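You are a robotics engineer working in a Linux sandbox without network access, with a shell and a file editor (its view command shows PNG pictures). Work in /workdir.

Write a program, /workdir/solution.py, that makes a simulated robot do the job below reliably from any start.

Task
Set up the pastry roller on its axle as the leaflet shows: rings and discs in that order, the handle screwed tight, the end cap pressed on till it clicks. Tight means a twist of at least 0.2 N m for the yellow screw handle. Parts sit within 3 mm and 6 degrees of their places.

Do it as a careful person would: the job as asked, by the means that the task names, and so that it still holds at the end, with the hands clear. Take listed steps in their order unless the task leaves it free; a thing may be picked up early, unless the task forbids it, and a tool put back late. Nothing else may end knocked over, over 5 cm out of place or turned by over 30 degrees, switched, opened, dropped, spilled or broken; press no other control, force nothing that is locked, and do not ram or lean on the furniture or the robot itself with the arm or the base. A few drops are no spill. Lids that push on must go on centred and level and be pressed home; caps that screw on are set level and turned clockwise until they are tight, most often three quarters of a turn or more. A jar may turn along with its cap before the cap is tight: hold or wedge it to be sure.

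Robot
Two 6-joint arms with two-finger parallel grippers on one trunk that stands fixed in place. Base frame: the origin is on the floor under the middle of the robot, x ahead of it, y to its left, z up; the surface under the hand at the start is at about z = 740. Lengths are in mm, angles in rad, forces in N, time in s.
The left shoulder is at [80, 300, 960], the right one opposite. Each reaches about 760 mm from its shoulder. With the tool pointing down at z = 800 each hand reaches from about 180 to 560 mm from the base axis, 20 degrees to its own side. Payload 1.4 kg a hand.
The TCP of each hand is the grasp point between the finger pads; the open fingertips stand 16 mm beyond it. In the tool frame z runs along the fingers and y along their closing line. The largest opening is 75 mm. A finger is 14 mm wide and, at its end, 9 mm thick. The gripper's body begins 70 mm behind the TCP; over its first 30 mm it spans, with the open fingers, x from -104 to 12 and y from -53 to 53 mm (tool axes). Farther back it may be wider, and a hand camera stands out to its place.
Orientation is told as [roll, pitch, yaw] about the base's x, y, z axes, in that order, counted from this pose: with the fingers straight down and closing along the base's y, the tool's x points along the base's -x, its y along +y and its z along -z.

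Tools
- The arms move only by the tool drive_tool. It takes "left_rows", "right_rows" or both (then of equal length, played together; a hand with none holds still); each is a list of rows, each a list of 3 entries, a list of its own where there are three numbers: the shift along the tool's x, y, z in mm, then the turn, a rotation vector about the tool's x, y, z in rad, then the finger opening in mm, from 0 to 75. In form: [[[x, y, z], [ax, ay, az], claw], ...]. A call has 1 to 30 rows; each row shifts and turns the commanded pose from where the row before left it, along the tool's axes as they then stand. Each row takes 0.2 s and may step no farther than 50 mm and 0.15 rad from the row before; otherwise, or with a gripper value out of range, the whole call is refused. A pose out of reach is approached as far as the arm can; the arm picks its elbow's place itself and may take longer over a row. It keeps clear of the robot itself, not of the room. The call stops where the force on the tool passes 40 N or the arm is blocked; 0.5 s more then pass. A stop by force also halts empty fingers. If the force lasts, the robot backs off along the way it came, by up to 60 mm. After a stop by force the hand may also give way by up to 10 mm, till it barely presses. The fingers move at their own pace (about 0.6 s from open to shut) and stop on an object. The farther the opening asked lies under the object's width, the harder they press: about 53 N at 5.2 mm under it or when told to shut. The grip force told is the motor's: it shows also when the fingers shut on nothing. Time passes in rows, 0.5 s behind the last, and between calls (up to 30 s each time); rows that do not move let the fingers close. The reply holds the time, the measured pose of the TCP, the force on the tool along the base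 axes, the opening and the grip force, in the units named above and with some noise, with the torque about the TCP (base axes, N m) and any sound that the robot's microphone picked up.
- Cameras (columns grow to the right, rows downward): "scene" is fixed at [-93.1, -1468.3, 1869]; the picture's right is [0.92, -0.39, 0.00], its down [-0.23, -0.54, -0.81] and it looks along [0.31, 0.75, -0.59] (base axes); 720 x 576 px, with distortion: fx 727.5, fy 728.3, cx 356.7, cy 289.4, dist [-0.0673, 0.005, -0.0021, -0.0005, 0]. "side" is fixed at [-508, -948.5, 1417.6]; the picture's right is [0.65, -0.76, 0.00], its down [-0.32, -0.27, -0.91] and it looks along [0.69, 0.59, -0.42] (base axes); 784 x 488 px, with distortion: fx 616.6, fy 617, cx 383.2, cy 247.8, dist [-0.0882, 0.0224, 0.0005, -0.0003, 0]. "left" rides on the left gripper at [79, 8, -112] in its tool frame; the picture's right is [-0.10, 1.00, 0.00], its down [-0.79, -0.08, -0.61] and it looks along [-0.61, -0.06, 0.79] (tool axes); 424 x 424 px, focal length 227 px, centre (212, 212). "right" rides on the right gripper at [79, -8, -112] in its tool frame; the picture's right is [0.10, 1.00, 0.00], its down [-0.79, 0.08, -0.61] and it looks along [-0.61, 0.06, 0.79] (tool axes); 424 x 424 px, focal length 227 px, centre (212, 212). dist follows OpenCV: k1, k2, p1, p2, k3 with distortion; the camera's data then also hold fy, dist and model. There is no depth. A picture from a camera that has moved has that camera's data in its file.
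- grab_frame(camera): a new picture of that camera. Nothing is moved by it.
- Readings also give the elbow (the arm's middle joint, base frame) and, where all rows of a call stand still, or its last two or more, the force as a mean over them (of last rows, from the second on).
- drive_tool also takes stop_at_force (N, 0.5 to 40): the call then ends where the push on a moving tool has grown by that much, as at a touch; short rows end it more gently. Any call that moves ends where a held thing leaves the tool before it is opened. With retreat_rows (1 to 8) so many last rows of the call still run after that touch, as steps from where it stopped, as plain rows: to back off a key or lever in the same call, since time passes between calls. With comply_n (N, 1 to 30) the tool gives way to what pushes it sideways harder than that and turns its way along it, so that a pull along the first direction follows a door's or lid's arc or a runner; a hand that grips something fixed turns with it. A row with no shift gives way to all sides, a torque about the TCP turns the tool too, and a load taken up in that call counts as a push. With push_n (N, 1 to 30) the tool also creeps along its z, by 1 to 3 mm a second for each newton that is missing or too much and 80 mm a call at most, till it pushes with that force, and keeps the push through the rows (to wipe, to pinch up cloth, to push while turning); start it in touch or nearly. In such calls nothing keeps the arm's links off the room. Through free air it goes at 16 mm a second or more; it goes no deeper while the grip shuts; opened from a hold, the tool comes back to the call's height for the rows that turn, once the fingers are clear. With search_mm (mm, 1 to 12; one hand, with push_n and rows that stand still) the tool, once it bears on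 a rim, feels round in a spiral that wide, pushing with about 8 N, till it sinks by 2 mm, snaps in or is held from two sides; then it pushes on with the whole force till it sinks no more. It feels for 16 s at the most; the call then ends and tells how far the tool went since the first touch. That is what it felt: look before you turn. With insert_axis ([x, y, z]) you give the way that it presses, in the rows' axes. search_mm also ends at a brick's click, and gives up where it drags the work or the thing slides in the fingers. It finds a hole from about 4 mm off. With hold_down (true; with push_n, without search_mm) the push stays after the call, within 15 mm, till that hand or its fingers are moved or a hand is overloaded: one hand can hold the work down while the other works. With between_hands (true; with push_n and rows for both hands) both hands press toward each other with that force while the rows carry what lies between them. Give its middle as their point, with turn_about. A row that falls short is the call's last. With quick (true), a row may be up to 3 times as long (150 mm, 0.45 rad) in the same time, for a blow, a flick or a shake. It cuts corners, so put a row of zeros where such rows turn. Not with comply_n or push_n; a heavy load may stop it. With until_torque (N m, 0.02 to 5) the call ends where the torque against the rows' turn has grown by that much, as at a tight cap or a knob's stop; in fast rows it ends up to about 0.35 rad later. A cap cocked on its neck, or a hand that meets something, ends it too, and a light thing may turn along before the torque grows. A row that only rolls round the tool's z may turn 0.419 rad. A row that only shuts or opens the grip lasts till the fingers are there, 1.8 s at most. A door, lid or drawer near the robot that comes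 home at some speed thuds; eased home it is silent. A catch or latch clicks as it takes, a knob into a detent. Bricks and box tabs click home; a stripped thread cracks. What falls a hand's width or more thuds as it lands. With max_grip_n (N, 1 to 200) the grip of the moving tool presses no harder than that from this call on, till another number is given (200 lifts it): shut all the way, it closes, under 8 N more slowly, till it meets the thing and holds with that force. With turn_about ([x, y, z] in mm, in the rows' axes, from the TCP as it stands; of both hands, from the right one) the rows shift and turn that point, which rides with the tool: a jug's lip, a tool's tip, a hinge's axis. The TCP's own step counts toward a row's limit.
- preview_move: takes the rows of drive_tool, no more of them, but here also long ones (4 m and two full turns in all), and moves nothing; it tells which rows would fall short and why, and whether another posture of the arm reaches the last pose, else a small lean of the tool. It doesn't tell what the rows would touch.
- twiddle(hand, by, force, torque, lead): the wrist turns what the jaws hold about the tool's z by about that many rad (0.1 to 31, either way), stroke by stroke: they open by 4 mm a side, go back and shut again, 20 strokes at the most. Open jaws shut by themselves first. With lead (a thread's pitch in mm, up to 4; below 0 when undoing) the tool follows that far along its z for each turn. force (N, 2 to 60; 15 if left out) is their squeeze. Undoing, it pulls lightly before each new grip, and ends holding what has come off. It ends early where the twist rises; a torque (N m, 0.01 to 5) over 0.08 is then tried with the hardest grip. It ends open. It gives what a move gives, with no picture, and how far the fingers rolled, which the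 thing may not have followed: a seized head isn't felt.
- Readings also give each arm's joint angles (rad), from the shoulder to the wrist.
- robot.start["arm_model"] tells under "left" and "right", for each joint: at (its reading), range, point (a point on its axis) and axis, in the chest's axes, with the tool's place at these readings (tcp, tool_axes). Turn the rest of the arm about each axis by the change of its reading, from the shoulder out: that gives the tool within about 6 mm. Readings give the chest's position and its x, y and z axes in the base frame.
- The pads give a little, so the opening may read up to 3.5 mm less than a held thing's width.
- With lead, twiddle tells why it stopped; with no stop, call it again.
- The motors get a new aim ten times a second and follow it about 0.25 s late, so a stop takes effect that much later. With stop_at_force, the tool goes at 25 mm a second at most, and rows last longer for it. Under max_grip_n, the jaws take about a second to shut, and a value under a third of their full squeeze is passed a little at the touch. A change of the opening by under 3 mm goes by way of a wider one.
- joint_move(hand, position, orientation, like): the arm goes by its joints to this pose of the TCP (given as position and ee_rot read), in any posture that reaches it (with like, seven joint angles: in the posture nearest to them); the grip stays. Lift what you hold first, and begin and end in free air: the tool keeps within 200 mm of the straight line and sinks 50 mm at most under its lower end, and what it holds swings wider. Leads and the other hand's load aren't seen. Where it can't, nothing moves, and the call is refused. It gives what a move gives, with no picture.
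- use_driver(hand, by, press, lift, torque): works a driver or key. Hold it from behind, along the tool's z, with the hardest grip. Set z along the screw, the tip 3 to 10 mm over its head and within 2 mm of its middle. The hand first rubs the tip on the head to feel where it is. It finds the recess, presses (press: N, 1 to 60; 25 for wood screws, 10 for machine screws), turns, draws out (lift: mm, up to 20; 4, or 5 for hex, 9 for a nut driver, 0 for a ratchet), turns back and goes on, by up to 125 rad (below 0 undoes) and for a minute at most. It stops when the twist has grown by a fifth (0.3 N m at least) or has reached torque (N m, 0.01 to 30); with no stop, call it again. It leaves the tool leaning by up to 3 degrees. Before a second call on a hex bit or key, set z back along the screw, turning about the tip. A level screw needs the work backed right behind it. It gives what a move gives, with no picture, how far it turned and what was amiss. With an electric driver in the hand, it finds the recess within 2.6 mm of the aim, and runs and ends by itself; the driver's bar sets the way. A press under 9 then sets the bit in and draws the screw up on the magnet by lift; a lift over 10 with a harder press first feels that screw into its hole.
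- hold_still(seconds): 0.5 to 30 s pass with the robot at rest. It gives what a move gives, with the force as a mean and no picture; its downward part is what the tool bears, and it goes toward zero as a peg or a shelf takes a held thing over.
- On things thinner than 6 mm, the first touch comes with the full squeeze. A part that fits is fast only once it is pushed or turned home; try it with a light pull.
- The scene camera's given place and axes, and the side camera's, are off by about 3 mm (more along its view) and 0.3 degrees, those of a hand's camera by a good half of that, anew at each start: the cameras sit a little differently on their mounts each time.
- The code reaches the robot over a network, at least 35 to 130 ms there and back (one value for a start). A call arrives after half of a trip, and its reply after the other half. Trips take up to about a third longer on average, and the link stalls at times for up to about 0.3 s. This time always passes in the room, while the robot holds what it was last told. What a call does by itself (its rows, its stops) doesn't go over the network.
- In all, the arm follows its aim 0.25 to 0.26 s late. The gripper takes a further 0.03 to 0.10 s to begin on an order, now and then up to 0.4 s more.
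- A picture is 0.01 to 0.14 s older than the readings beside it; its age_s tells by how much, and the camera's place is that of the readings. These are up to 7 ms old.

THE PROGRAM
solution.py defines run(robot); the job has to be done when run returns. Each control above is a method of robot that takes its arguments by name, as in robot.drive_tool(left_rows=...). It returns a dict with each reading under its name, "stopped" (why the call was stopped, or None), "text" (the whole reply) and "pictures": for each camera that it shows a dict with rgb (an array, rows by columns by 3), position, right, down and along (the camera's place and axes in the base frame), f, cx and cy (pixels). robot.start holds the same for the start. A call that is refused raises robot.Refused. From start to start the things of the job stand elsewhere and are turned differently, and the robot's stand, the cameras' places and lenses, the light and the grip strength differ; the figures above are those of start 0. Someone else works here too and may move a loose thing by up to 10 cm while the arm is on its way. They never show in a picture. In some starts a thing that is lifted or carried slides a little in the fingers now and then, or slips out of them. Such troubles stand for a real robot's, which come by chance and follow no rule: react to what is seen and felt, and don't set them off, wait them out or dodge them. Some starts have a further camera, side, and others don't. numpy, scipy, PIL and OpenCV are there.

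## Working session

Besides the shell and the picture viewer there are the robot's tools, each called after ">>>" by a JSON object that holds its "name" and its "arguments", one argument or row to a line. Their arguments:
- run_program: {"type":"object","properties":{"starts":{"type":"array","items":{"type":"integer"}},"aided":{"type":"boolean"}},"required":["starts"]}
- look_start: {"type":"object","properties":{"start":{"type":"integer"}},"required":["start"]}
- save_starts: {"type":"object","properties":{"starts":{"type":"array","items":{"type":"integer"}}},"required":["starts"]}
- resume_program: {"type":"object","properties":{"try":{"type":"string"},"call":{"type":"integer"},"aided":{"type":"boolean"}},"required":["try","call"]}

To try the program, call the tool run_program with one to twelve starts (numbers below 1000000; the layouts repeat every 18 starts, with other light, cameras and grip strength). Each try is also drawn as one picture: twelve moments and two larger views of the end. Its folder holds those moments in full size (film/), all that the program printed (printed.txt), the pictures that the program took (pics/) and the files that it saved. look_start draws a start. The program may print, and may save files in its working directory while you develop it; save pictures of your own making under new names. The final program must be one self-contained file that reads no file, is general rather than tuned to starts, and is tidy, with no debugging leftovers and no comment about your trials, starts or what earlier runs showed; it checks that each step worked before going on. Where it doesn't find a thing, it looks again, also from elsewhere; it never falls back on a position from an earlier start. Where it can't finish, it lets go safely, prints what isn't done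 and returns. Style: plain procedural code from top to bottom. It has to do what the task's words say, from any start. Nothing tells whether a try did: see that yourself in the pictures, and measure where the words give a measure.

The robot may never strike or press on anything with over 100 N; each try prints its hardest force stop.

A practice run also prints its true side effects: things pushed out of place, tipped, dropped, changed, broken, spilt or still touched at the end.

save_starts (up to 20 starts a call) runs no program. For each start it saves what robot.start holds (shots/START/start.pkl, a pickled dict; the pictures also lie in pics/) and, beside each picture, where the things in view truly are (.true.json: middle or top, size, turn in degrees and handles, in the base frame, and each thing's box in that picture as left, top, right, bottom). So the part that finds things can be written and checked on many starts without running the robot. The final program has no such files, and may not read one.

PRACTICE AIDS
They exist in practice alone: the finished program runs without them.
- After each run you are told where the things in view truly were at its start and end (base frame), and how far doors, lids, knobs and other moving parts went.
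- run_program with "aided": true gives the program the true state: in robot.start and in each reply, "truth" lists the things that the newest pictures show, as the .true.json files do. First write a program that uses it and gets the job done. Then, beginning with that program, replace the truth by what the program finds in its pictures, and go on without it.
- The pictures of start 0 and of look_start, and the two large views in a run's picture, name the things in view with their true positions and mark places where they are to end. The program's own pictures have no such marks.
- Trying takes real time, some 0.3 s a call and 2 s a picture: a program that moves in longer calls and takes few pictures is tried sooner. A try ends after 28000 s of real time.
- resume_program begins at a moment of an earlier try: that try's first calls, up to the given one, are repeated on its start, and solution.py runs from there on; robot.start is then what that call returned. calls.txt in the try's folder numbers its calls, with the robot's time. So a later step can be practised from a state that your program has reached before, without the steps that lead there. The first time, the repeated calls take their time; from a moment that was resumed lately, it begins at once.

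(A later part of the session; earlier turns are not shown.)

>>> {"name": "run_program", "arguments": {
  "starts": [185,186,187,188,189,190,191,192,193,194,195,200],
  "aided": false
}}

```text
start 185: the program ran to its end; ended at 1172 s after 512 calls; force stops 0; side effects: none; picture: runs/044_start185/film.png
truly, at the start (base frame, mm): white guide ring middle [427.0, 0.0, 761.0], turned -45.0 degrees; yellow fluted disc middle [244.0, 61.0, 761.0], turned -45.0 degrees; orange ribbed ring middle [449.0, -141.0, 749.0], turned -163.0 degrees; yellow fluted disc middle [366.0, 61.0, 761.0], turned -45.0 degrees; green dotted ring middle [672.0, -44.0, 749.0], turned 24.0 degrees; yellow fluted disc middle [487.0, 61.0, 761.0], turned -45.0 degrees; blue grooved ring middle [564.0, 22.0, 749.0], turned 110.0 degrees; yellow fluted disc middle [305.0, 0.0, 761.0], turned -45.0 degrees; white guide ring middle [365.0, 183.0, 761.0], turned -45.0 degrees; yellow screw handle middle [599.0, -91.0, 772.0], turned -43.0 degrees; black end cap middle [547.0, 220.0, 749.0], turned -137.0 degrees; wooden peg board middle [366.0, 61.0, 751.0], turned -45.0 degrees; yellow pineapple cookie middle [164.0, 249.0, 757.0], turned -45.0 degrees; brown cocoa cookie middle [211.0, 296.0, 757.0], turned -45.0 degrees; brown cocoa cookie middle [117.0, 202.0, 757.0], turned -45.0 degrees; roller axle middle [509.0, -102.0, 844.0], turned -45.0 degrees
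truly, at the end (base frame, mm): white guide ring middle [509.0, -101.0, 923.0], turned -33.0 degrees; yellow fluted disc middle [509.0, -102.0, 913.0], turned -174.0 degrees; orange ribbed ring middle [509.0, -101.0, 843.0], turned -172.0 degrees; yellow fluted disc middle [509.0, -102.0, 829.0], turned -24.0 degrees; green dotted ring middle [509.0, -102.0, 871.0], turned -8.0 degrees; yellow fluted disc middle [509.0, -102.0, 857.0], turned -24.0 degrees; blue grooved ring middle [509.0, -102.0, 899.0], turned 120.0 degrees; yellow fluted disc middle [509.0, -101.0, 885.0], turned -115.0 degrees; white guide ring middle [509.0, -102.0, 819.0], turned -109.0 degrees; yellow screw handle middle [509.0, -102.0, 960.0], turned -39.0 degrees; black end cap middle [509.0, -102.0, 992.0], turned -169.0 degrees; brown cocoa cookie middle [257.0, 436.0, 757.0], turned -45.0 degrees; yellow pineapple cookie middle [211.0, 389.0, 757.0], turned -45.0 degrees; yellow pineapple cookie middle [304.0, 389.0, 757.0], turned -45.0 degrees; white sugar cookie middle [164.0, 342.0, 757.0], turned -45.0 degrees; leaflet middle [275.0, 696.0, 873.0], turned -45.0 degrees
The roller is set up.

start 186: the program ran to its end; ended at 797 s after 380 calls; force stops 0; side effects: none; picture: runs/044_start186/film.png
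truly, at the start (base frame, mm): white guide ring middle [419.0, -217.0, 761.0], turned -90.0 degrees; yellow fluted disc middle [334.0, -44.0, 761.0], turned -90.0 degrees; orange ribbed ring middle [565.0, -438.0, 749.0], turned -6.0 degrees; yellow fluted disc middle [420.0, -131.0, 761.0], turned -90.0 degrees; green dotted ring middle [462.0, -485.0, 749.0], turned -100.0 degrees; yellow fluted disc middle [505.0, -217.0, 761.0], turned -90.0 degrees; blue grooved ring middle [469.0, -328.0, 749.0], turned 156.0 degrees; yellow fluted disc middle [334.0, -130.0, 761.0], turned -90.0 degrees; white guide ring middle [506.0, -45.0, 761.0], turned -90.0 degrees; yellow screw handle middle [377.0, -478.0, 772.0], turned 165.0 degrees; black end cap middle [629.0, -477.0, 749.0], turned -90.0 degrees; clear gift box middle [383.0, 328.0, 758.0], turned -90.0 degrees; yellow pineapple cookie middle [326.0, 176.0, 757.0], turned -90.0 degrees; brown cocoa cookie middle [392.0, 176.0, 757.0], turned -90.0 degrees; brown cocoa cookie middle [326.0, 110.0, 757.0], turned -90.0 degrees; white sugar cookie middle [458.0, 176.0, 757.0], turned -90.0 degrees
truly, at the end (base frame, mm): white guide ring middle [388.0, -382.0, 819.0], turned -137.0 degrees; yellow fluted disc middle [388.0, -382.0, 885.0], turned 178.0 degrees; orange ribbed ring middle [388.0, -382.0, 843.0], turned -8.0 degrees; yellow fluted disc middle [388.0, -382.0, 913.0], turned -123.0 degrees; green dotted ring middle [388.0, -382.0, 871.0], turned -91.0 degrees; yellow fluted disc middle [388.0, -382.0, 829.0], turned -152.0 degrees; blue grooved ring middle [388.0, -382.0, 899.0], turned 144.0 degrees; yellow fluted disc middle [388.0, -382.0, 857.0], turned -152.0 degrees; white guide ring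 middle [388.0, -382.0, 923.0], turned -149.0 degrees; yellow screw handle middle [388.0, -382.0, 960.0], turned 164.0 degrees; black end cap middle [388.0, -382.0, 993.0], turned -87.0 degrees; roller axle middle [388.0, -382.0, 844.0], turned -93.0 degrees; clear gift box middle [383.0, 328.0, 758.0], turned -90.0 degrees; yellow pineapple cookie middle [326.0, 176.0, 757.0], turned -90.0 degrees; red divider strip middle [517.0, 423.0, 760.0], turned -90.0 degrees
The roller is set up.

start 187: the program ran to its end; ended at 1172 s after 589 calls; force stops 0; side effects: none; picture: runs/044_start187/film.png
truly, at the start (base frame, mm): white guide ring middle [479.0, -29.0, 761.0], turned -48.0 degrees; yellow fluted disc middle [300.0, 41.0, 761.0], turned -48.0 degrees; orange ribbed ring middle [710.0, -29.0, 749.0], turned 80.0 degrees; yellow fluted disc middle [421.0, 35.0, 761.0], turned -48.0 degrees; green dotted ring middle [581.0, -67.0, 749.0], turned 28.0 degrees; yellow fluted disc middle [542.0, 28.0, 761.0], turned -48.0 degrees; blue grooved ring middle [286.0, 166.0, 749.0], turned -138.0 degrees; yellow fluted disc middle [357.0, -23.0, 761.0], turned -48.0 degrees; white guide ring middle [427.0, 156.0, 761.0], turned -48.0 degrees; yellow screw handle middle [564.0, 201.0, 772.0], turned -72.0 degrees; black end cap middle [523.0, -252.0, 749.0], turned -42.0 degrees; brown cocoa cookie middle [293.0, 400.0, 757.0], turned -45.0 degrees; yellow pineapple cookie middle [246.0, 354.0, 757.0], turned -45.0 degrees; leaflet middle [310.0, 661.0, 873.0], turned -45.0 degrees; yellow pineapple cookie middle [339.0, 354.0, 757.0], turned -45.0 degrees; white sugar cookie middle [199.0, 307.0, 757.0], turned -45.0 degrees
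truly, at the end (base frame, mm): white guide ring middle [545.0, -137.0, 819.0], turned -36.0 degrees; yellow fluted disc middle [545.0, -137.0, 829.0], turned -126.0 degrees; orange ribbed ring middle [544.0, -137.0, 843.0], turned 56.0 degrees; yellow fluted disc middle [544.0, -137.0, 885.0], turned -97.0 degrees; green dotted ring middle [545.0, -137.0, 871.0], turned 39.0 degrees; yellow fluted disc middle [544.0, -137.0, 857.0], turned -29.0 degrees; blue grooved ring middle [544.0, -137.0, 899.0], turned 173.0 degrees; yellow fluted disc middle [544.0, -137.0, 913.0], turned -99.0 degrees; white guide ring middle [544.0, -137.0, 923.0], turned -74.0 degrees; yellow screw handle middle [544.0, -137.0, 960.0], turned -79.0 degrees; black end cap middle [544.0, -137.0, 993.0], turned -28.0 degrees; leaflet middle [310.0, 661.0, 873.0], turned -45.0 degrees; brown cocoa cookie middle [293.0, 400.0, 757.0], turned -45.0 degrees; yellow pineapple cookie middle [246.0, 354.0, 757.0], turned -45.0 degrees; red divider strip middle [113.0, 570.0, 760.0], turned -45.0 degrees; red divider strip middle [89.0, 546.0, 760.0], turned -45.0 degrees
The roller is set up.

start 188: the program ran to its end; ended at 1113 s after 519 calls; force stops 0; side effects: none; picture: runs/044_start188/film.png
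truly, at the start (base frame, mm): white guide ring middle [450.0, 92.0, 761.0], turned -45.0 degrees; yellow fluted disc middle [267.0, 153.0, 761.0], turned -45.0 degrees; orange ribbed ring middle [622.0, 185.0, 749.0], turned -73.0 degrees; yellow fluted disc middle [389.0, 153.0, 761.0], turned -45.0 degrees; green dotted ring middle [411.0, -30.0, 753.0], turned -168.0 degrees; yellow fluted disc middle [511.0, 153.0, 761.0], turned -45.0 degrees; blue grooved ring middle [305.0, 8.0, 749.0], turned -108.0 degrees; yellow fluted disc middle [328.0, 92.0, 761.0], turned -45.0 degrees; white guide ring middle [389.0, 274.0, 761.0], turned -45.0 degrees; yellow screw handle middle [603.0, -45.0, 772.0], turned 76.0 degrees; black end cap middle [509.0, 308.0, 749.0], turned 41.0 degrees; wooden peg board middle [389.0, 153.0, 751.0], turned -45.0 degrees; brown cocoa cookie middle [211.0, 366.0, 757.0], turned -45.0 degrees; yellow pineapple cookie middle [164.0, 320.0, 757.0], turned -45.0 degrees; roller axle middle [509.0, -31.0, 844.0], turned -45.0 degrees; brown cocoa cookie middle [117.0, 273.0, 757.0], turned -45.0 degrees
truly, at the end (base frame, mm): white guide ring middle [509.0, -31.0, 819.0], turned -63.0 degrees; yellow fluted disc middle [509.0, -31.0, 857.0], turned -110.0 degrees; orange ribbed ring middle [509.0, -31.0, 843.0], turned -107.0 degrees; yellow fluted disc middle [509.0, -31.0, 829.0], turned -80.0 degrees; green dotted ring middle [509.0, -31.0, 871.0], turned -132.0 degrees; yellow fluted disc middle [509.0, -31.0, 913.0], turned -83.0 degrees; blue grooved ring middle [509.0, -31.0, 899.0], turned -135.0 degrees; yellow fluted disc middle [509.0, -31.0, 885.0], turned -82.0 degrees; white guide ring middle [509.0, -31.0, 923.0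], turned -84.0 degrees; yellow screw handle middle [509.0, -31.0, 960.0], turned 17.0 degrees; black end cap middle [509.0, -31.0, 993.0], turned 4.0 degrees; yellow pineapple cookie middle [211.0, 460.0, 757.0], turned -45.0 degrees; white sugar cookie middle [164.0, 413.0, 757.0], turned -45.0 degrees; brown cocoa cookie middle [257.0, 506.0, 757.0], turned -45.0 degrees; brown cocoa cookie middle [211.0, 366.0, 757.0], turned -45.0 degrees; yellow pineapple cookie middle [304.0, 460.0, 757.0], turned -45.0 degrees
The roller is set up.

start 189: the program ran to its end; ended at 819 s after 405 calls; force stops 0; side effects: none; picture: runs/044_start189/film.png
truly, at the start (base frame, mm): white guide ring middle [358.0, -364.0, 761.0], turned -88.0 degrees; yellow fluted disc middle [267.0, -195.0, 761.0], turned -88.0 degrees; orange ribbed ring middle [404.0, -83.0, 749.0], turned 27.0 degrees; yellow fluted disc middle [355.0, -278.0, 761.0], turned -88.0 degrees; green dotted ring middle [270.0, -472.0, 749.0], turned 46.0 degrees; yellow fluted disc middle [444.0, -361.0, 761.0], turned -88.0 degrees; blue grooved ring middle [574.0, -297.0, 749.0], turned -92.0 degrees; yellow fluted disc middle [269.0, -281.0, 761.0], turned -88.0 degrees; white guide ring middle [438.0, -190.0, 761.0], turned -88.0 degrees; yellow screw handle middle [442.0, -540.0, 772.0], turned -149.0 degrees; black end cap middle [560.0, -515.0, 749.0], turned 168.0 degrees; roller axle middle [338.0, -482.0, 844.0], turned -90.0 degrees; clear gift box middle [333.0, 228.0, 758.0], turned -90.0 degrees; wooden peg board middle [355.0, -278.0, 751.0], turned -88.0 degrees; red divider strip middle [467.0, 323.0, 760.0], turned -90.0 degrees; red divider strip middle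 [500.0, 323.0, 760.0], turned -90.0 degrees
truly, at the end (base frame, mm): white guide ring middle [338.0, -482.0, 923.0], turned -95.0 degrees; yellow fluted disc middle [338.0, -482.0, 913.0], turned -173.0 degrees; orange ribbed ring middle [338.0, -482.0, 843.0], turned -62.0 degrees; yellow fluted disc middle [338.0, -482.0, 857.0], turned -111.0 degrees; green dotted ring middle [338.0, -482.0, 871.0], turned 9.0 degrees; yellow fluted disc middle [338.0, -482.0, 885.0], turned -82.0 degrees; blue grooved ring middle [338.0, -482.0, 899.0], turned -131.0 degrees; yellow fluted disc middle [338.0, -482.0, 829.0], turned -171.0 degrees; white guide ring middle [338.0, -482.0, 819.0], turned -160.0 degrees; yellow screw handle middle [338.0, -482.0, 960.0], turned -169.0 degrees; black end cap middle [338.0, -482.0, 992.0], turned 137.0 degrees; roller axle middle [338.0, -482.0, 844.0], turned -93.0 degrees; wooden peg board middle [356.0, -278.0, 751.0], turned -88.0 degrees; clear gift box middle [333.0, 228.0, 758.0], turned -90.0 degrees; red divider strip middle [467.0, 323.0, 760.0], turned -90.0 degrees; red divider strip middle [500.0, 323.0, 760.0], turned -90.0 degrees
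The roller is set up.

start 190: the program ran to its end; ended at 824 s after 383 calls; force stops 0; side effects: none; picture: runs/044_start190/film.png
truly, at the start (base frame, mm): white guide ring middle [410.0, -378.0, 761.0], turned -87.0 degrees; yellow fluted disc middle [315.0, -210.0, 761.0], turned -87.0 degrees; orange ribbed ring middle [492.0, -525.0, 749.0], turned -9.0 degrees; yellow fluted disc middle [406.0, -292.0, 761.0], turned -87.0 degrees; green dotted ring middle [612.0, -474.0, 749.0], turned -64.0 degrees; yellow fluted disc middle [496.0, -373.0, 761.0], turned -87.0 degrees; blue grooved ring middle [425.0, -91.0, 749.0], turned 30.0 degrees; yellow fluted disc middle [320.0, -296.0, 761.0], turned -87.0 degrees; white guide ring middle [487.0, -201.0, 761.0], turned -87.0 degrees; yellow screw handle middle [606.0, -240.0, 772.0], turned 105.0 degrees; black end cap middle [601.0, -295.0, 749.0], turned -109.0 degrees; roller axle middle [388.0, -482.0, 844.0], turned -90.0 degrees; clear gift box middle [383.0, 228.0, 758.0], turned -90.0 degrees; wooden peg board middle [406.0, -292.0, 751.0], turned -87.0 degrees; red divider strip middle [517.0, 323.0, 760.0], turned -90.0 degrees; yellow pineapple cookie middle [326.0, 76.0, 757.0], turned -90.0 degrees
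truly, at the end (base frame, mm): white guide ring middle [388.0, -482.0, 819.0], turned -77.0 degrees; yellow fluted disc middle [388.0, -482.0, 913.0], turned -166.0 degrees; orange ribbed ring middle [388.0, -482.0, 843.0], turned -43.0 degrees; yellow fluted disc middle [388.0, -482.0, 829.0], turned -145.0 degrees; green dotted ring middle [388.0, -482.0, 871.0], turned -78.0 degrees; yellow fluted disc middle [388.0, -482.0, 857.0], turned -75.0 degrees; blue grooved ring middle [388.0, -482.0, 899.0], turned -33.0 degrees; yellow fluted disc middle [388.0, -482.0, 885.0], turned -143.0 degrees; white guide ring middle [388.0, -482.0, 923.0], turned -153.0 degrees; yellow screw handle middle [388.0, -482.0, 960.0], turned 86.0 degrees; black end cap middle [388.0, -482.0, 993.0], turned -138.0 degrees; roller axle middle [388.0, -482.0, 844.0], turned -93.0 degrees; wooden peg board middle [405.0, -292.0, 751.0], turned -87.0 degrees; clear gift box middle [383.0, 228.0, 758.0], turned -90.0 degrees
The roller is set up.

start 191: the program ran to its end; ended at 1076 s after 507 calls; force stops 0; side effects: none; picture: runs/044_start191/film.png
truly, at the start (base frame, mm): white guide ring middle [450.0, 21.0, 761.0], turned -45.0 degrees; yellow fluted disc middle [267.0, 82.0, 761.0], turned -45.0 degrees; orange ribbed ring middle [489.0, 210.0, 749.0], turned -67.0 degrees; yellow fluted disc middle [389.0, 82.0, 761.0], turned -45.0 degrees; green dotted ring middle [555.0, 155.0, 749.0], turned 2.0 degrees; yellow fluted disc middle [511.0, 82.0, 761.0], turned -45.0 degrees; blue grooved ring middle [350.0, -89.0, 749.0], turned 22.0 degrees; yellow fluted disc middle [328.0, 21.0, 761.0], turned -45.0 degrees; white guide ring middle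 [389.0, 204.0, 761.0], turned -45.0 degrees; yellow screw handle middle [563.0, 25.0, 772.0], turned 10.0 degrees; black end cap middle [633.0, 36.0, 749.0], turned -66.0 degrees; wooden peg board middle [389.0, 82.0, 751.0], turned -45.0 degrees; yellow pineapple cookie middle [164.0, 249.0, 757.0], turned -45.0 degrees; brown cocoa cookie middle [211.0, 296.0, 757.0], turned -45.0 degrees; brown cocoa cookie middle [117.0, 202.0, 757.0], turned -45.0 degrees; roller axle middle [509.0, -102.0, 844.0], turned -45.0 degrees
truly, at the end (base frame, mm): white guide ring middle [509.0, -102.0, 923.0], turned -31.0 degrees; yellow fluted disc middle [509.0, -102.0, 857.0], turned -107.0 degrees; orange ribbed ring middle [509.0, -102.0, 843.0], turned -126.0 degrees; yellow fluted disc middle [509.0, -102.0, 885.0], turned -85.0 degrees; green dotted ring middle [509.0, -102.0, 871.0], turned -14.0 degrees; yellow fluted disc middle [508.0, -102.0, 913.0], turned -18.0 degrees; blue grooved ring middle [509.0, -101.0, 899.0], turned 5.0 degrees; yellow fluted disc middle [509.0, -101.0, 829.0], turned -79.0 degrees; white guide ring middle [509.0, -102.0, 819.0], turned -67.0 degrees; yellow screw handle middle [509.0, -102.0, 960.0], turned 96.0 degrees; black end cap middle [509.0, -102.0, 993.0], turned -63.0 degrees; brown cocoa cookie middle [257.0, 436.0, 757.0], turned -45.0 degrees; yellow pineapple cookie middle [211.0, 389.0, 757.0], turned -45.0 degrees; yellow pineapple cookie middle [304.0, 389.0, 757.0], turned -45.0 degrees; white sugar cookie middle [164.0, 342.0, 757.0], turned -45.0 degrees; leaflet middle [275.0, 696.0, 873.0], turned -45.0 degrees
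The roller is set up.

start 192: the program ran to its end; ended at 1128 s after 500 calls; force stops 0; side effects: none; picture: runs/044_start192/film.png
truly, at the start (base frame, mm): white guide ring middle [414.0, 127.0, 761.0], turned -45.0 degrees; yellow fluted disc middle [232.0, 188.0, 761.0], turned -45.0 degrees; orange ribbed ring middle [610.0, 38.0, 749.0], turned -37.0 degrees; yellow fluted disc middle [354.0, 188.0, 761.0], turned -45.0 degrees; green dotted ring middle [547.0, 216.0, 749.0], turned 65.0 degrees; yellow fluted disc middle [475.0, 188.0, 761.0], turned -45.0 degrees; blue grooved ring middle [307.0, 376.0, 749.0], turned -148.0 degrees; yellow fluted disc middle [293.0, 127.0, 761.0], turned -45.0 degrees; white guide ring middle [354.0, 310.0, 761.0], turned -45.0 degrees; yellow screw handle middle [523.0, 79.0, 772.0], turned -8.0 degrees; black end cap middle [523.0, 287.0, 749.0], turned 162.0 degrees; wooden peg board middle [354.0, 188.0, 751.0], turned -45.0 degrees; brown cocoa cookie middle [175.0, 402.0, 757.0], turned -45.0 degrees; yellow pineapple cookie middle [129.0, 355.0, 757.0], turned -45.0 degrees; roller axle middle [474.0, 4.0, 844.0], turned -45.0 degrees; long cookie tray middle [152.0, 425.0, 744.0], turned -45.0 degrees
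truly, at the end (base frame, mm): white guide ring middle [474.0, 4.0, 923.0], turned -89.0 degrees; yellow fluted disc middle [474.0, 4.0, 913.0], turned -165.0 degrees; orange ribbed ring middle [474.0, 4.0, 843.0], turned -53.0 degrees; yellow fluted disc middle [474.0, 4.0, 857.0], turned -71.0 degrees; green dotted ring middle [474.0, 4.0, 871.0], turned 36.0 degrees; yellow fluted disc middle [473.0, 4.0, 829.0], turned -38.0 degrees; blue grooved ring middle [474.0, 4.0, 899.0], turned -150.0 degrees; yellow fluted disc middle [474.0, 4.0, 885.0], turned -72.0 degrees; white guide ring middle [474.0, 4.0, 819.0], turned -75.0 degrees; yellow screw handle middle [474.0, 4.0, 960.0], turned -5.0 degrees; black end cap middle [474.0, 4.0, 992.0], turned 129.0 degrees; yellow pineapple cookie middle [175.0, 495.0, 757.0], turned -45.0 degrees; brown cocoa cookie middle [175.0, 402.0, 757.0], turned -45.0 degrees; yellow pineapple cookie middle [269.0, 495.0, 757.0], turned -45.0 degrees; white sugar cookie middle [129.0, 448.0, 757.0], turned -45.0 degrees; brown cocoa cookie middle [222.0, 542.0, 757.0], turned -45.0 degrees
The roller is set up.

start 193: the program ran to its end; ended at 981 s after 458 calls; force stops 0; side effects: none; picture: runs/044_start193/film.png
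truly, at the start (base frame, mm): white guide ring middle [433.0, -11.0, 761.0], turned -49.0 degrees; yellow fluted disc middle [256.0, 64.0, 761.0], turned -49.0 degrees; orange ribbed ring middle [633.0, -131.0, 749.0], turned 21.0 degrees; yellow fluted disc middle [377.0, 54.0, 761.0], turned -49.0 degrees; green dotted ring middle [295.0, 223.0, 749.0], turned -135.0 degrees; yellow fluted disc middle [499.0, 45.0, 761.0], turned -49.0 degrees; blue grooved ring middle [321.0, 120.0, 765.0], turned -49.0 degrees; yellow fluted disc middle [312.0, -2.0, 761.0], turned -49.0 degrees; white guide ring middle [387.0, 175.0, 761.0], turned -49.0 degrees; yellow screw handle middle [585.0, 134.0, 772.0], turned -21.0 degrees; black end cap middle [625.0, -35.0, 749.0], turned 70.0 degrees; wooden peg board middle [377.0, 54.0, 751.0], turned -49.0 degrees; yellow pineapple cookie middle [164.0, 249.0, 757.0], turned -45.0 degrees; brown cocoa cookie middle [211.0, 296.0, 757.0], turned -45.0 degrees; brown cocoa cookie middle [117.0, 202.0, 757.0], turned -45.0 degrees; roller axle middle [509.0, -102.0, 844.0], turned -45.0 degrees
truly, at the end (base frame, mm): white guide ring middle [509.0, -102.0, 819.0], turned -34.0 degrees; yellow fluted disc middle [509.0, -102.0, 857.0], turned -112.0 degrees; orange ribbed ring middle [509.0, -102.0, 843.0], turned 28.0 degrees; yellow fluted disc middle [509.0, -102.0, 885.0], turned -82.0 degrees; green dotted ring middle [509.0, -101.0, 871.0], turned -178.0 degrees; yellow fluted disc middle [509.0, -102.0, 913.0], turned -23.0 degrees; blue grooved ring middle [509.0, -102.0, 899.0], turned -103.0 degrees; yellow fluted disc middle [509.0, -102.0, 829.0], turned -88.0 degrees; white guide ring middle [509.0, -102.0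, 923.0], turned -101.0 degrees; yellow screw handle middle [509.0, -102.0, 960.0], turned -31.0 degrees; black end cap middle [509.0, -102.0, 993.0], turned 80.0 degrees; brown cocoa cookie middle [257.0, 436.0, 757.0], turned -45.0 degrees; yellow pineapple cookie middle [211.0, 389.0, 757.0], turned -45.0 degrees; yellow pineapple cookie middle [304.0, 389.0, 757.0], turned -45.0 degrees; white sugar cookie middle [164.0, 342.0, 757.0], turned -45.0 degrees; leaflet middle [275.0, 696.0, 873.0], turned -45.0 degrees
The roller is set up.

start 194: the program ran to its end; ended at 1032 s after 469 calls; force stops 0; side effects: none; picture: runs/044_start194/film.png
truly, at the start (base frame, mm): white guide ring middle [412.0, 31.0, 761.0], turned -48.0 degrees; yellow fluted disc middle [233.0, 101.0, 761.0], turned -48.0 degrees; orange ribbed ring middle [271.0, 283.0, 749.0], turned -75.0 degrees; yellow fluted disc middle [355.0, 95.0, 761.0], turned -48.0 degrees; green dotted ring middle [567.0, -90.0, 749.0], turned -149.0 degrees; yellow fluted disc middle [476.0, 89.0, 761.0], turned -48.0 degrees; blue grooved ring middle [538.0, 207.0, 749.0], turned -132.0 degrees; yellow fluted disc middle [291.0, 37.0, 761.0], turned -48.0 degrees; white guide ring middle [361.0, 217.0, 761.0], turned -48.0 degrees; yellow screw handle middle [557.0, 16.0, 772.0], turned 65.0 degrees; black end cap middle [619.0, -29.0, 749.0], turned 129.0 degrees; wooden peg board middle [355.0, 95.0, 751.0], turned -48.0 degrees; roller axle middle [474.0, -66.0, 844.0], turned -45.0 degrees; yellow pineapple cookie middle [129.0, 284.0, 757.0], turned -45.0 degrees; brown cocoa cookie middle [175.0, 331.0, 757.0], turned -45.0 degrees; long cookie tray middle [152.0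, 354.0, 744.0], turned -45.0 degrees
truly, at the end (base frame, mm): white guide ring middle [474.0, -66.0, 923.0], turned -60.0 degrees; yellow fluted disc middle [474.0, -66.0, 857.0], turned -106.0 degrees; orange ribbed ring middle [474.0, -66.0, 843.0], turned -117.0 degrees; yellow fluted disc middle [474.0, -67.0, 829.0], turned -77.0 degrees; green dotted ring middle [474.0, -67.0, 871.0], turned -133.0 degrees; yellow fluted disc middle [474.0, -66.0, 885.0], turned -16.0 degrees; blue grooved ring middle [474.0, -66.0, 899.0], turned -162.0 degrees; yellow fluted disc middle [474.0, -66.0, 913.0], turned -76.0 degrees; white guide ring middle [474.0, -66.0, 819.0], turned -98.0 degrees; yellow screw handle middle [474.0, -66.0, 960.0], turned 155.0 degrees; black end cap middle [474.0, -66.0, 993.0], turned 108.0 degrees; brown cocoa cookie middle [222.0, 471.0, 757.0], turned -45.0 degrees; yellow pineapple cookie middle [175.0, 424.0, 757.0], turned -45.0 degrees; yellow pineapple cookie middle [269.0, 424.0, 757.0], turned -45.0 degrees; white sugar cookie middle [129.0, 378.0, 757.0], turned -45.0 degrees; brown cocoa cookie middle [175.0, 331.0, 757.0], turned -45.0 degrees
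The roller is set up.

start 195: the program ran to its end; ended at 1076 s after 464 calls; force stops 0; side effects: none; picture: runs/044_start195/film.png
truly, at the start (base frame, mm): white guide ring middle [389.0, 120.0, 761.0], turned -44.0 degrees; yellow fluted disc middle [205.0, 178.0, 761.0], turned -44.0 degrees; orange ribbed ring middle [489.0, 18.0, 749.0], turned 46.0 degrees; yellow fluted disc middle [327.0, 180.0, 761.0], turned -44.0 degrees; green dotted ring middle [586.0, 73.0, 749.0], turned 112.0 degrees; yellow fluted disc middle [449.0, 182.0, 761.0], turned -44.0 degrees; blue grooved ring middle [411.0, 332.0, 749.0], turned 136.0 degrees; yellow fluted disc middle [267.0, 118.0, 761.0], turned -44.0 degrees; white guide ring middle [325.0, 302.0, 761.0], turned -44.0 degrees; yellow screw handle middle [546.0, 153.0, 772.0], turned -138.0 degrees; black end cap middle [558.0, -103.0, 749.0], turned 47.0 degrees; roller axle middle [438.0, -31.0, 844.0], turned -45.0 degrees; wooden peg board middle [327.0, 180.0, 751.0], turned -44.0 degrees; brown cocoa cookie middle [140.0, 366.0, 757.0], turned -45.0 degrees; yellow pineapple cookie middle [233.0, 460.0, 757.0], turned -45.0 degrees; long cookie tray middle [117.0, 390.0, 744.0], turned -45.0 degrees
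truly, at the end (base frame, mm): white guide ring middle [438.0, -31.0, 923.0], turned -89.0 degrees; yellow fluted disc middle [438.0, -31.0, 913.0], turned -126.0 degrees; orange ribbed ring middle [438.0, -31.0, 843.0], turned 95.0 degrees; yellow fluted disc middle [438.0, -32.0, 885.0], turned -68.0 degrees; green dotted ring middle [438.0, -32.0, 871.0], turned 112.0 degrees; yellow fluted disc middle [438.0, -32.0, 857.0], turned -89.0 degrees; blue grooved ring middle [438.0, -31.0, 899.0], turned 85.0 degrees; yellow fluted disc middle [438.0, -31.0, 829.0], turned -71.0 degrees; white guide ring middle [438.0, -31.0, 819.0], turned -78.0 degrees; yellow screw handle middle [438.0, -31.0, 960.0], turned 173.0 degrees; black end cap middle [438.0, -31.0, 992.0], turned 60.0 degrees; yellow pineapple cookie middle [233.0, 460.0, 757.0], turned -45.0 degrees; brown cocoa cookie middle [187.0, 506.0, 757.0], turned -45.0 degrees; yellow pineapple cookie middle [140.0, 460.0, 757.0], turned -45.0 degrees; brown cocoa cookie middle [140.0, 366.0, 757.0], turned -45.0 degrees; long cookie tray middle [117.0, 390.0, 744.0], turned -45.0 degrees
The roller is set up.

start 200: the program ran to its end; ended at 1159 s after 532 calls; force stops 0; side effects: none; picture: runs/044_start200/film.png
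truly, at the start (base frame, mm): white guide ring middle [455.0, -4.0, 761.0], turned -40.0 degrees; yellow fluted disc middle [268.0, 42.0, 761.0], turned -40.0 degrees; orange ribbed ring middle [716.0, -43.0, 749.0], turned -180.0 degrees; yellow fluted disc middle [389.0, 52.0, 761.0], turned -40.0 degrees; green dotted ring middle [631.0, -115.0, 749.0], turned -90.0 degrees; yellow fluted disc middle [510.0, 62.0, 761.0], turned -40.0 degrees; blue grooved ring middle [520.0, 187.0, 749.0], turned -17.0 degrees; yellow fluted disc middle [333.0, -14.0, 761.0], turned -40.0 degrees; white guide ring middle [380.0, 173.0, 761.0], turned -40.0 degrees; yellow screw handle middle [416.0, 293.0, 772.0], turned 58.0 degrees; black end cap middle [513.0, -174.0, 749.0], turned -75.0 degrees; wooden peg board middle [389.0, 52.0, 751.0], turned -40.0 degrees; yellow pineapple cookie middle [164.0, 249.0, 757.0], turned -45.0 degrees; brown cocoa cookie middle [211.0, 296.0, 757.0], turned -45.0 degrees; brown cocoa cookie middle [117.0, 202.0, 757.0], turned -45.0 degrees; roller axle middle [509.0, -102.0, 844.0], turned -45.0 degrees
truly, at the end (base frame, mm): white guide ring middle [509.0, -101.0, 923.0], turned -37.0 degrees; yellow fluted disc middle [509.0, -101.0, 913.0], turned -9.0 degrees; orange ribbed ring middle [509.0, -101.0, 843.0], turned 170.0 degrees; yellow fluted disc middle [509.0, -101.0, 857.0], turned -56.0 degrees; green dotted ring middle [509.0, -101.0, 871.0], turned -98.0 degrees; yellow fluted disc middle [509.0, -101.0, 885.0], turned -27.0 degrees; blue grooved ring middle [509.0, -101.0, 899.0], turned -50.0 degrees; yellow fluted disc middle [509.0, -101.0, 829.0], turned -55.0 degrees; white guide ring middle [509.0, -101.0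, 819.0], turned -105.0 degrees; yellow screw handle middle [509.0, -102.0, 960.0], turned -32.0 degrees; black end cap middle [509.0, -102.0, 992.0], turned -145.0 degrees; brown cocoa cookie middle [257.0, 436.0, 757.0], turned -45.0 degrees; yellow pineapple cookie middle [211.0, 389.0, 757.0], turned -45.0 degrees; yellow pineapple cookie middle [304.0, 389.0, 757.0], turned -45.0 degrees; white sugar cookie middle [164.0, 342.0, 757.0], turned -45.0 degrees; leaflet middle [275.0, 696.0, 873.0], turned -45.0 degrees
The roller is set up.
```

View /workdir/runs/044_start200/film.png

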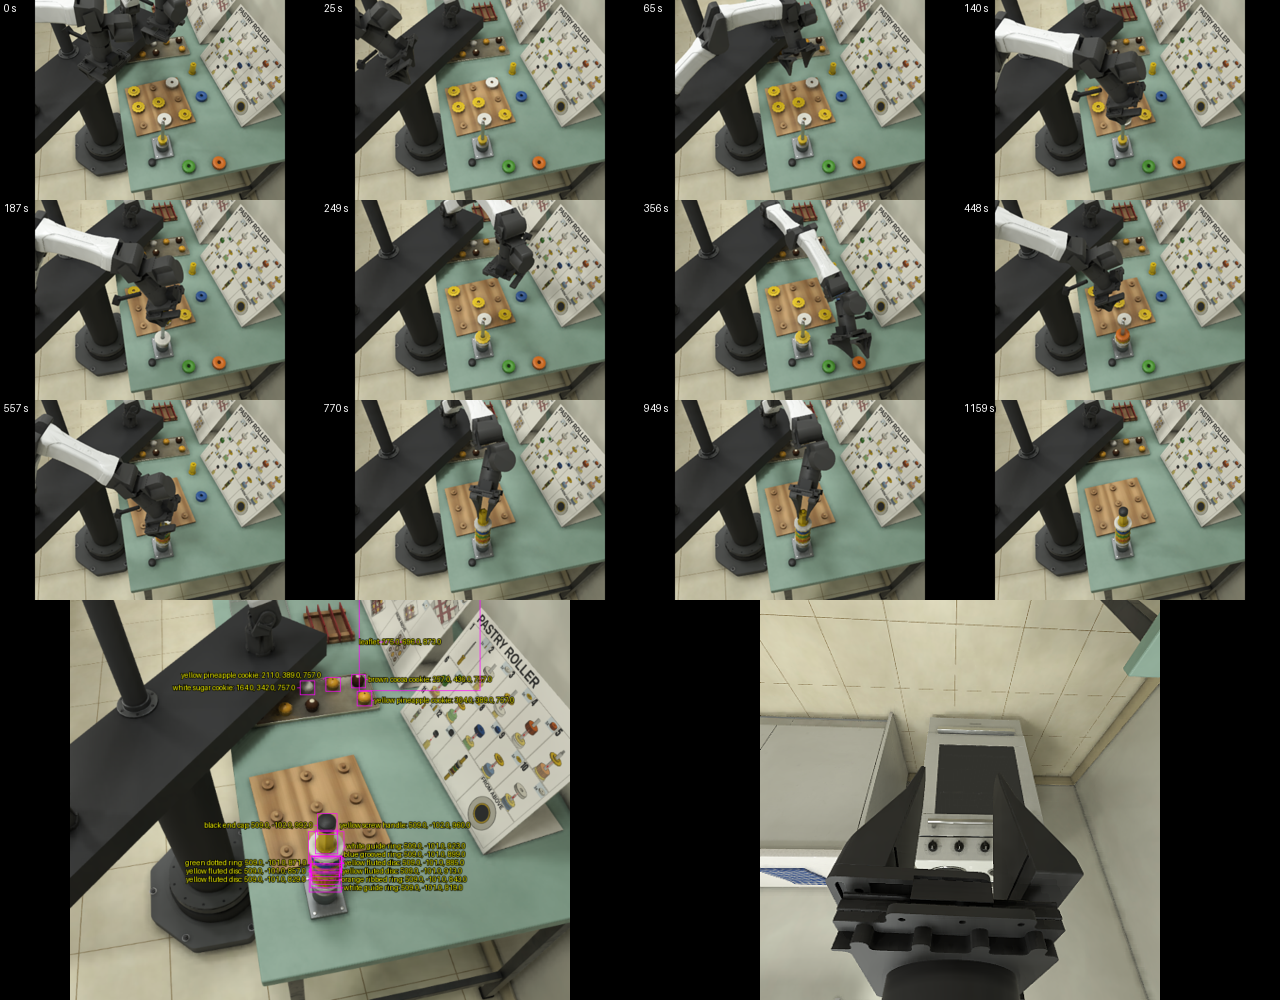

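```bash
cd /workdir && cmp solution.py final_043.py && echo same
```

```text
same
```

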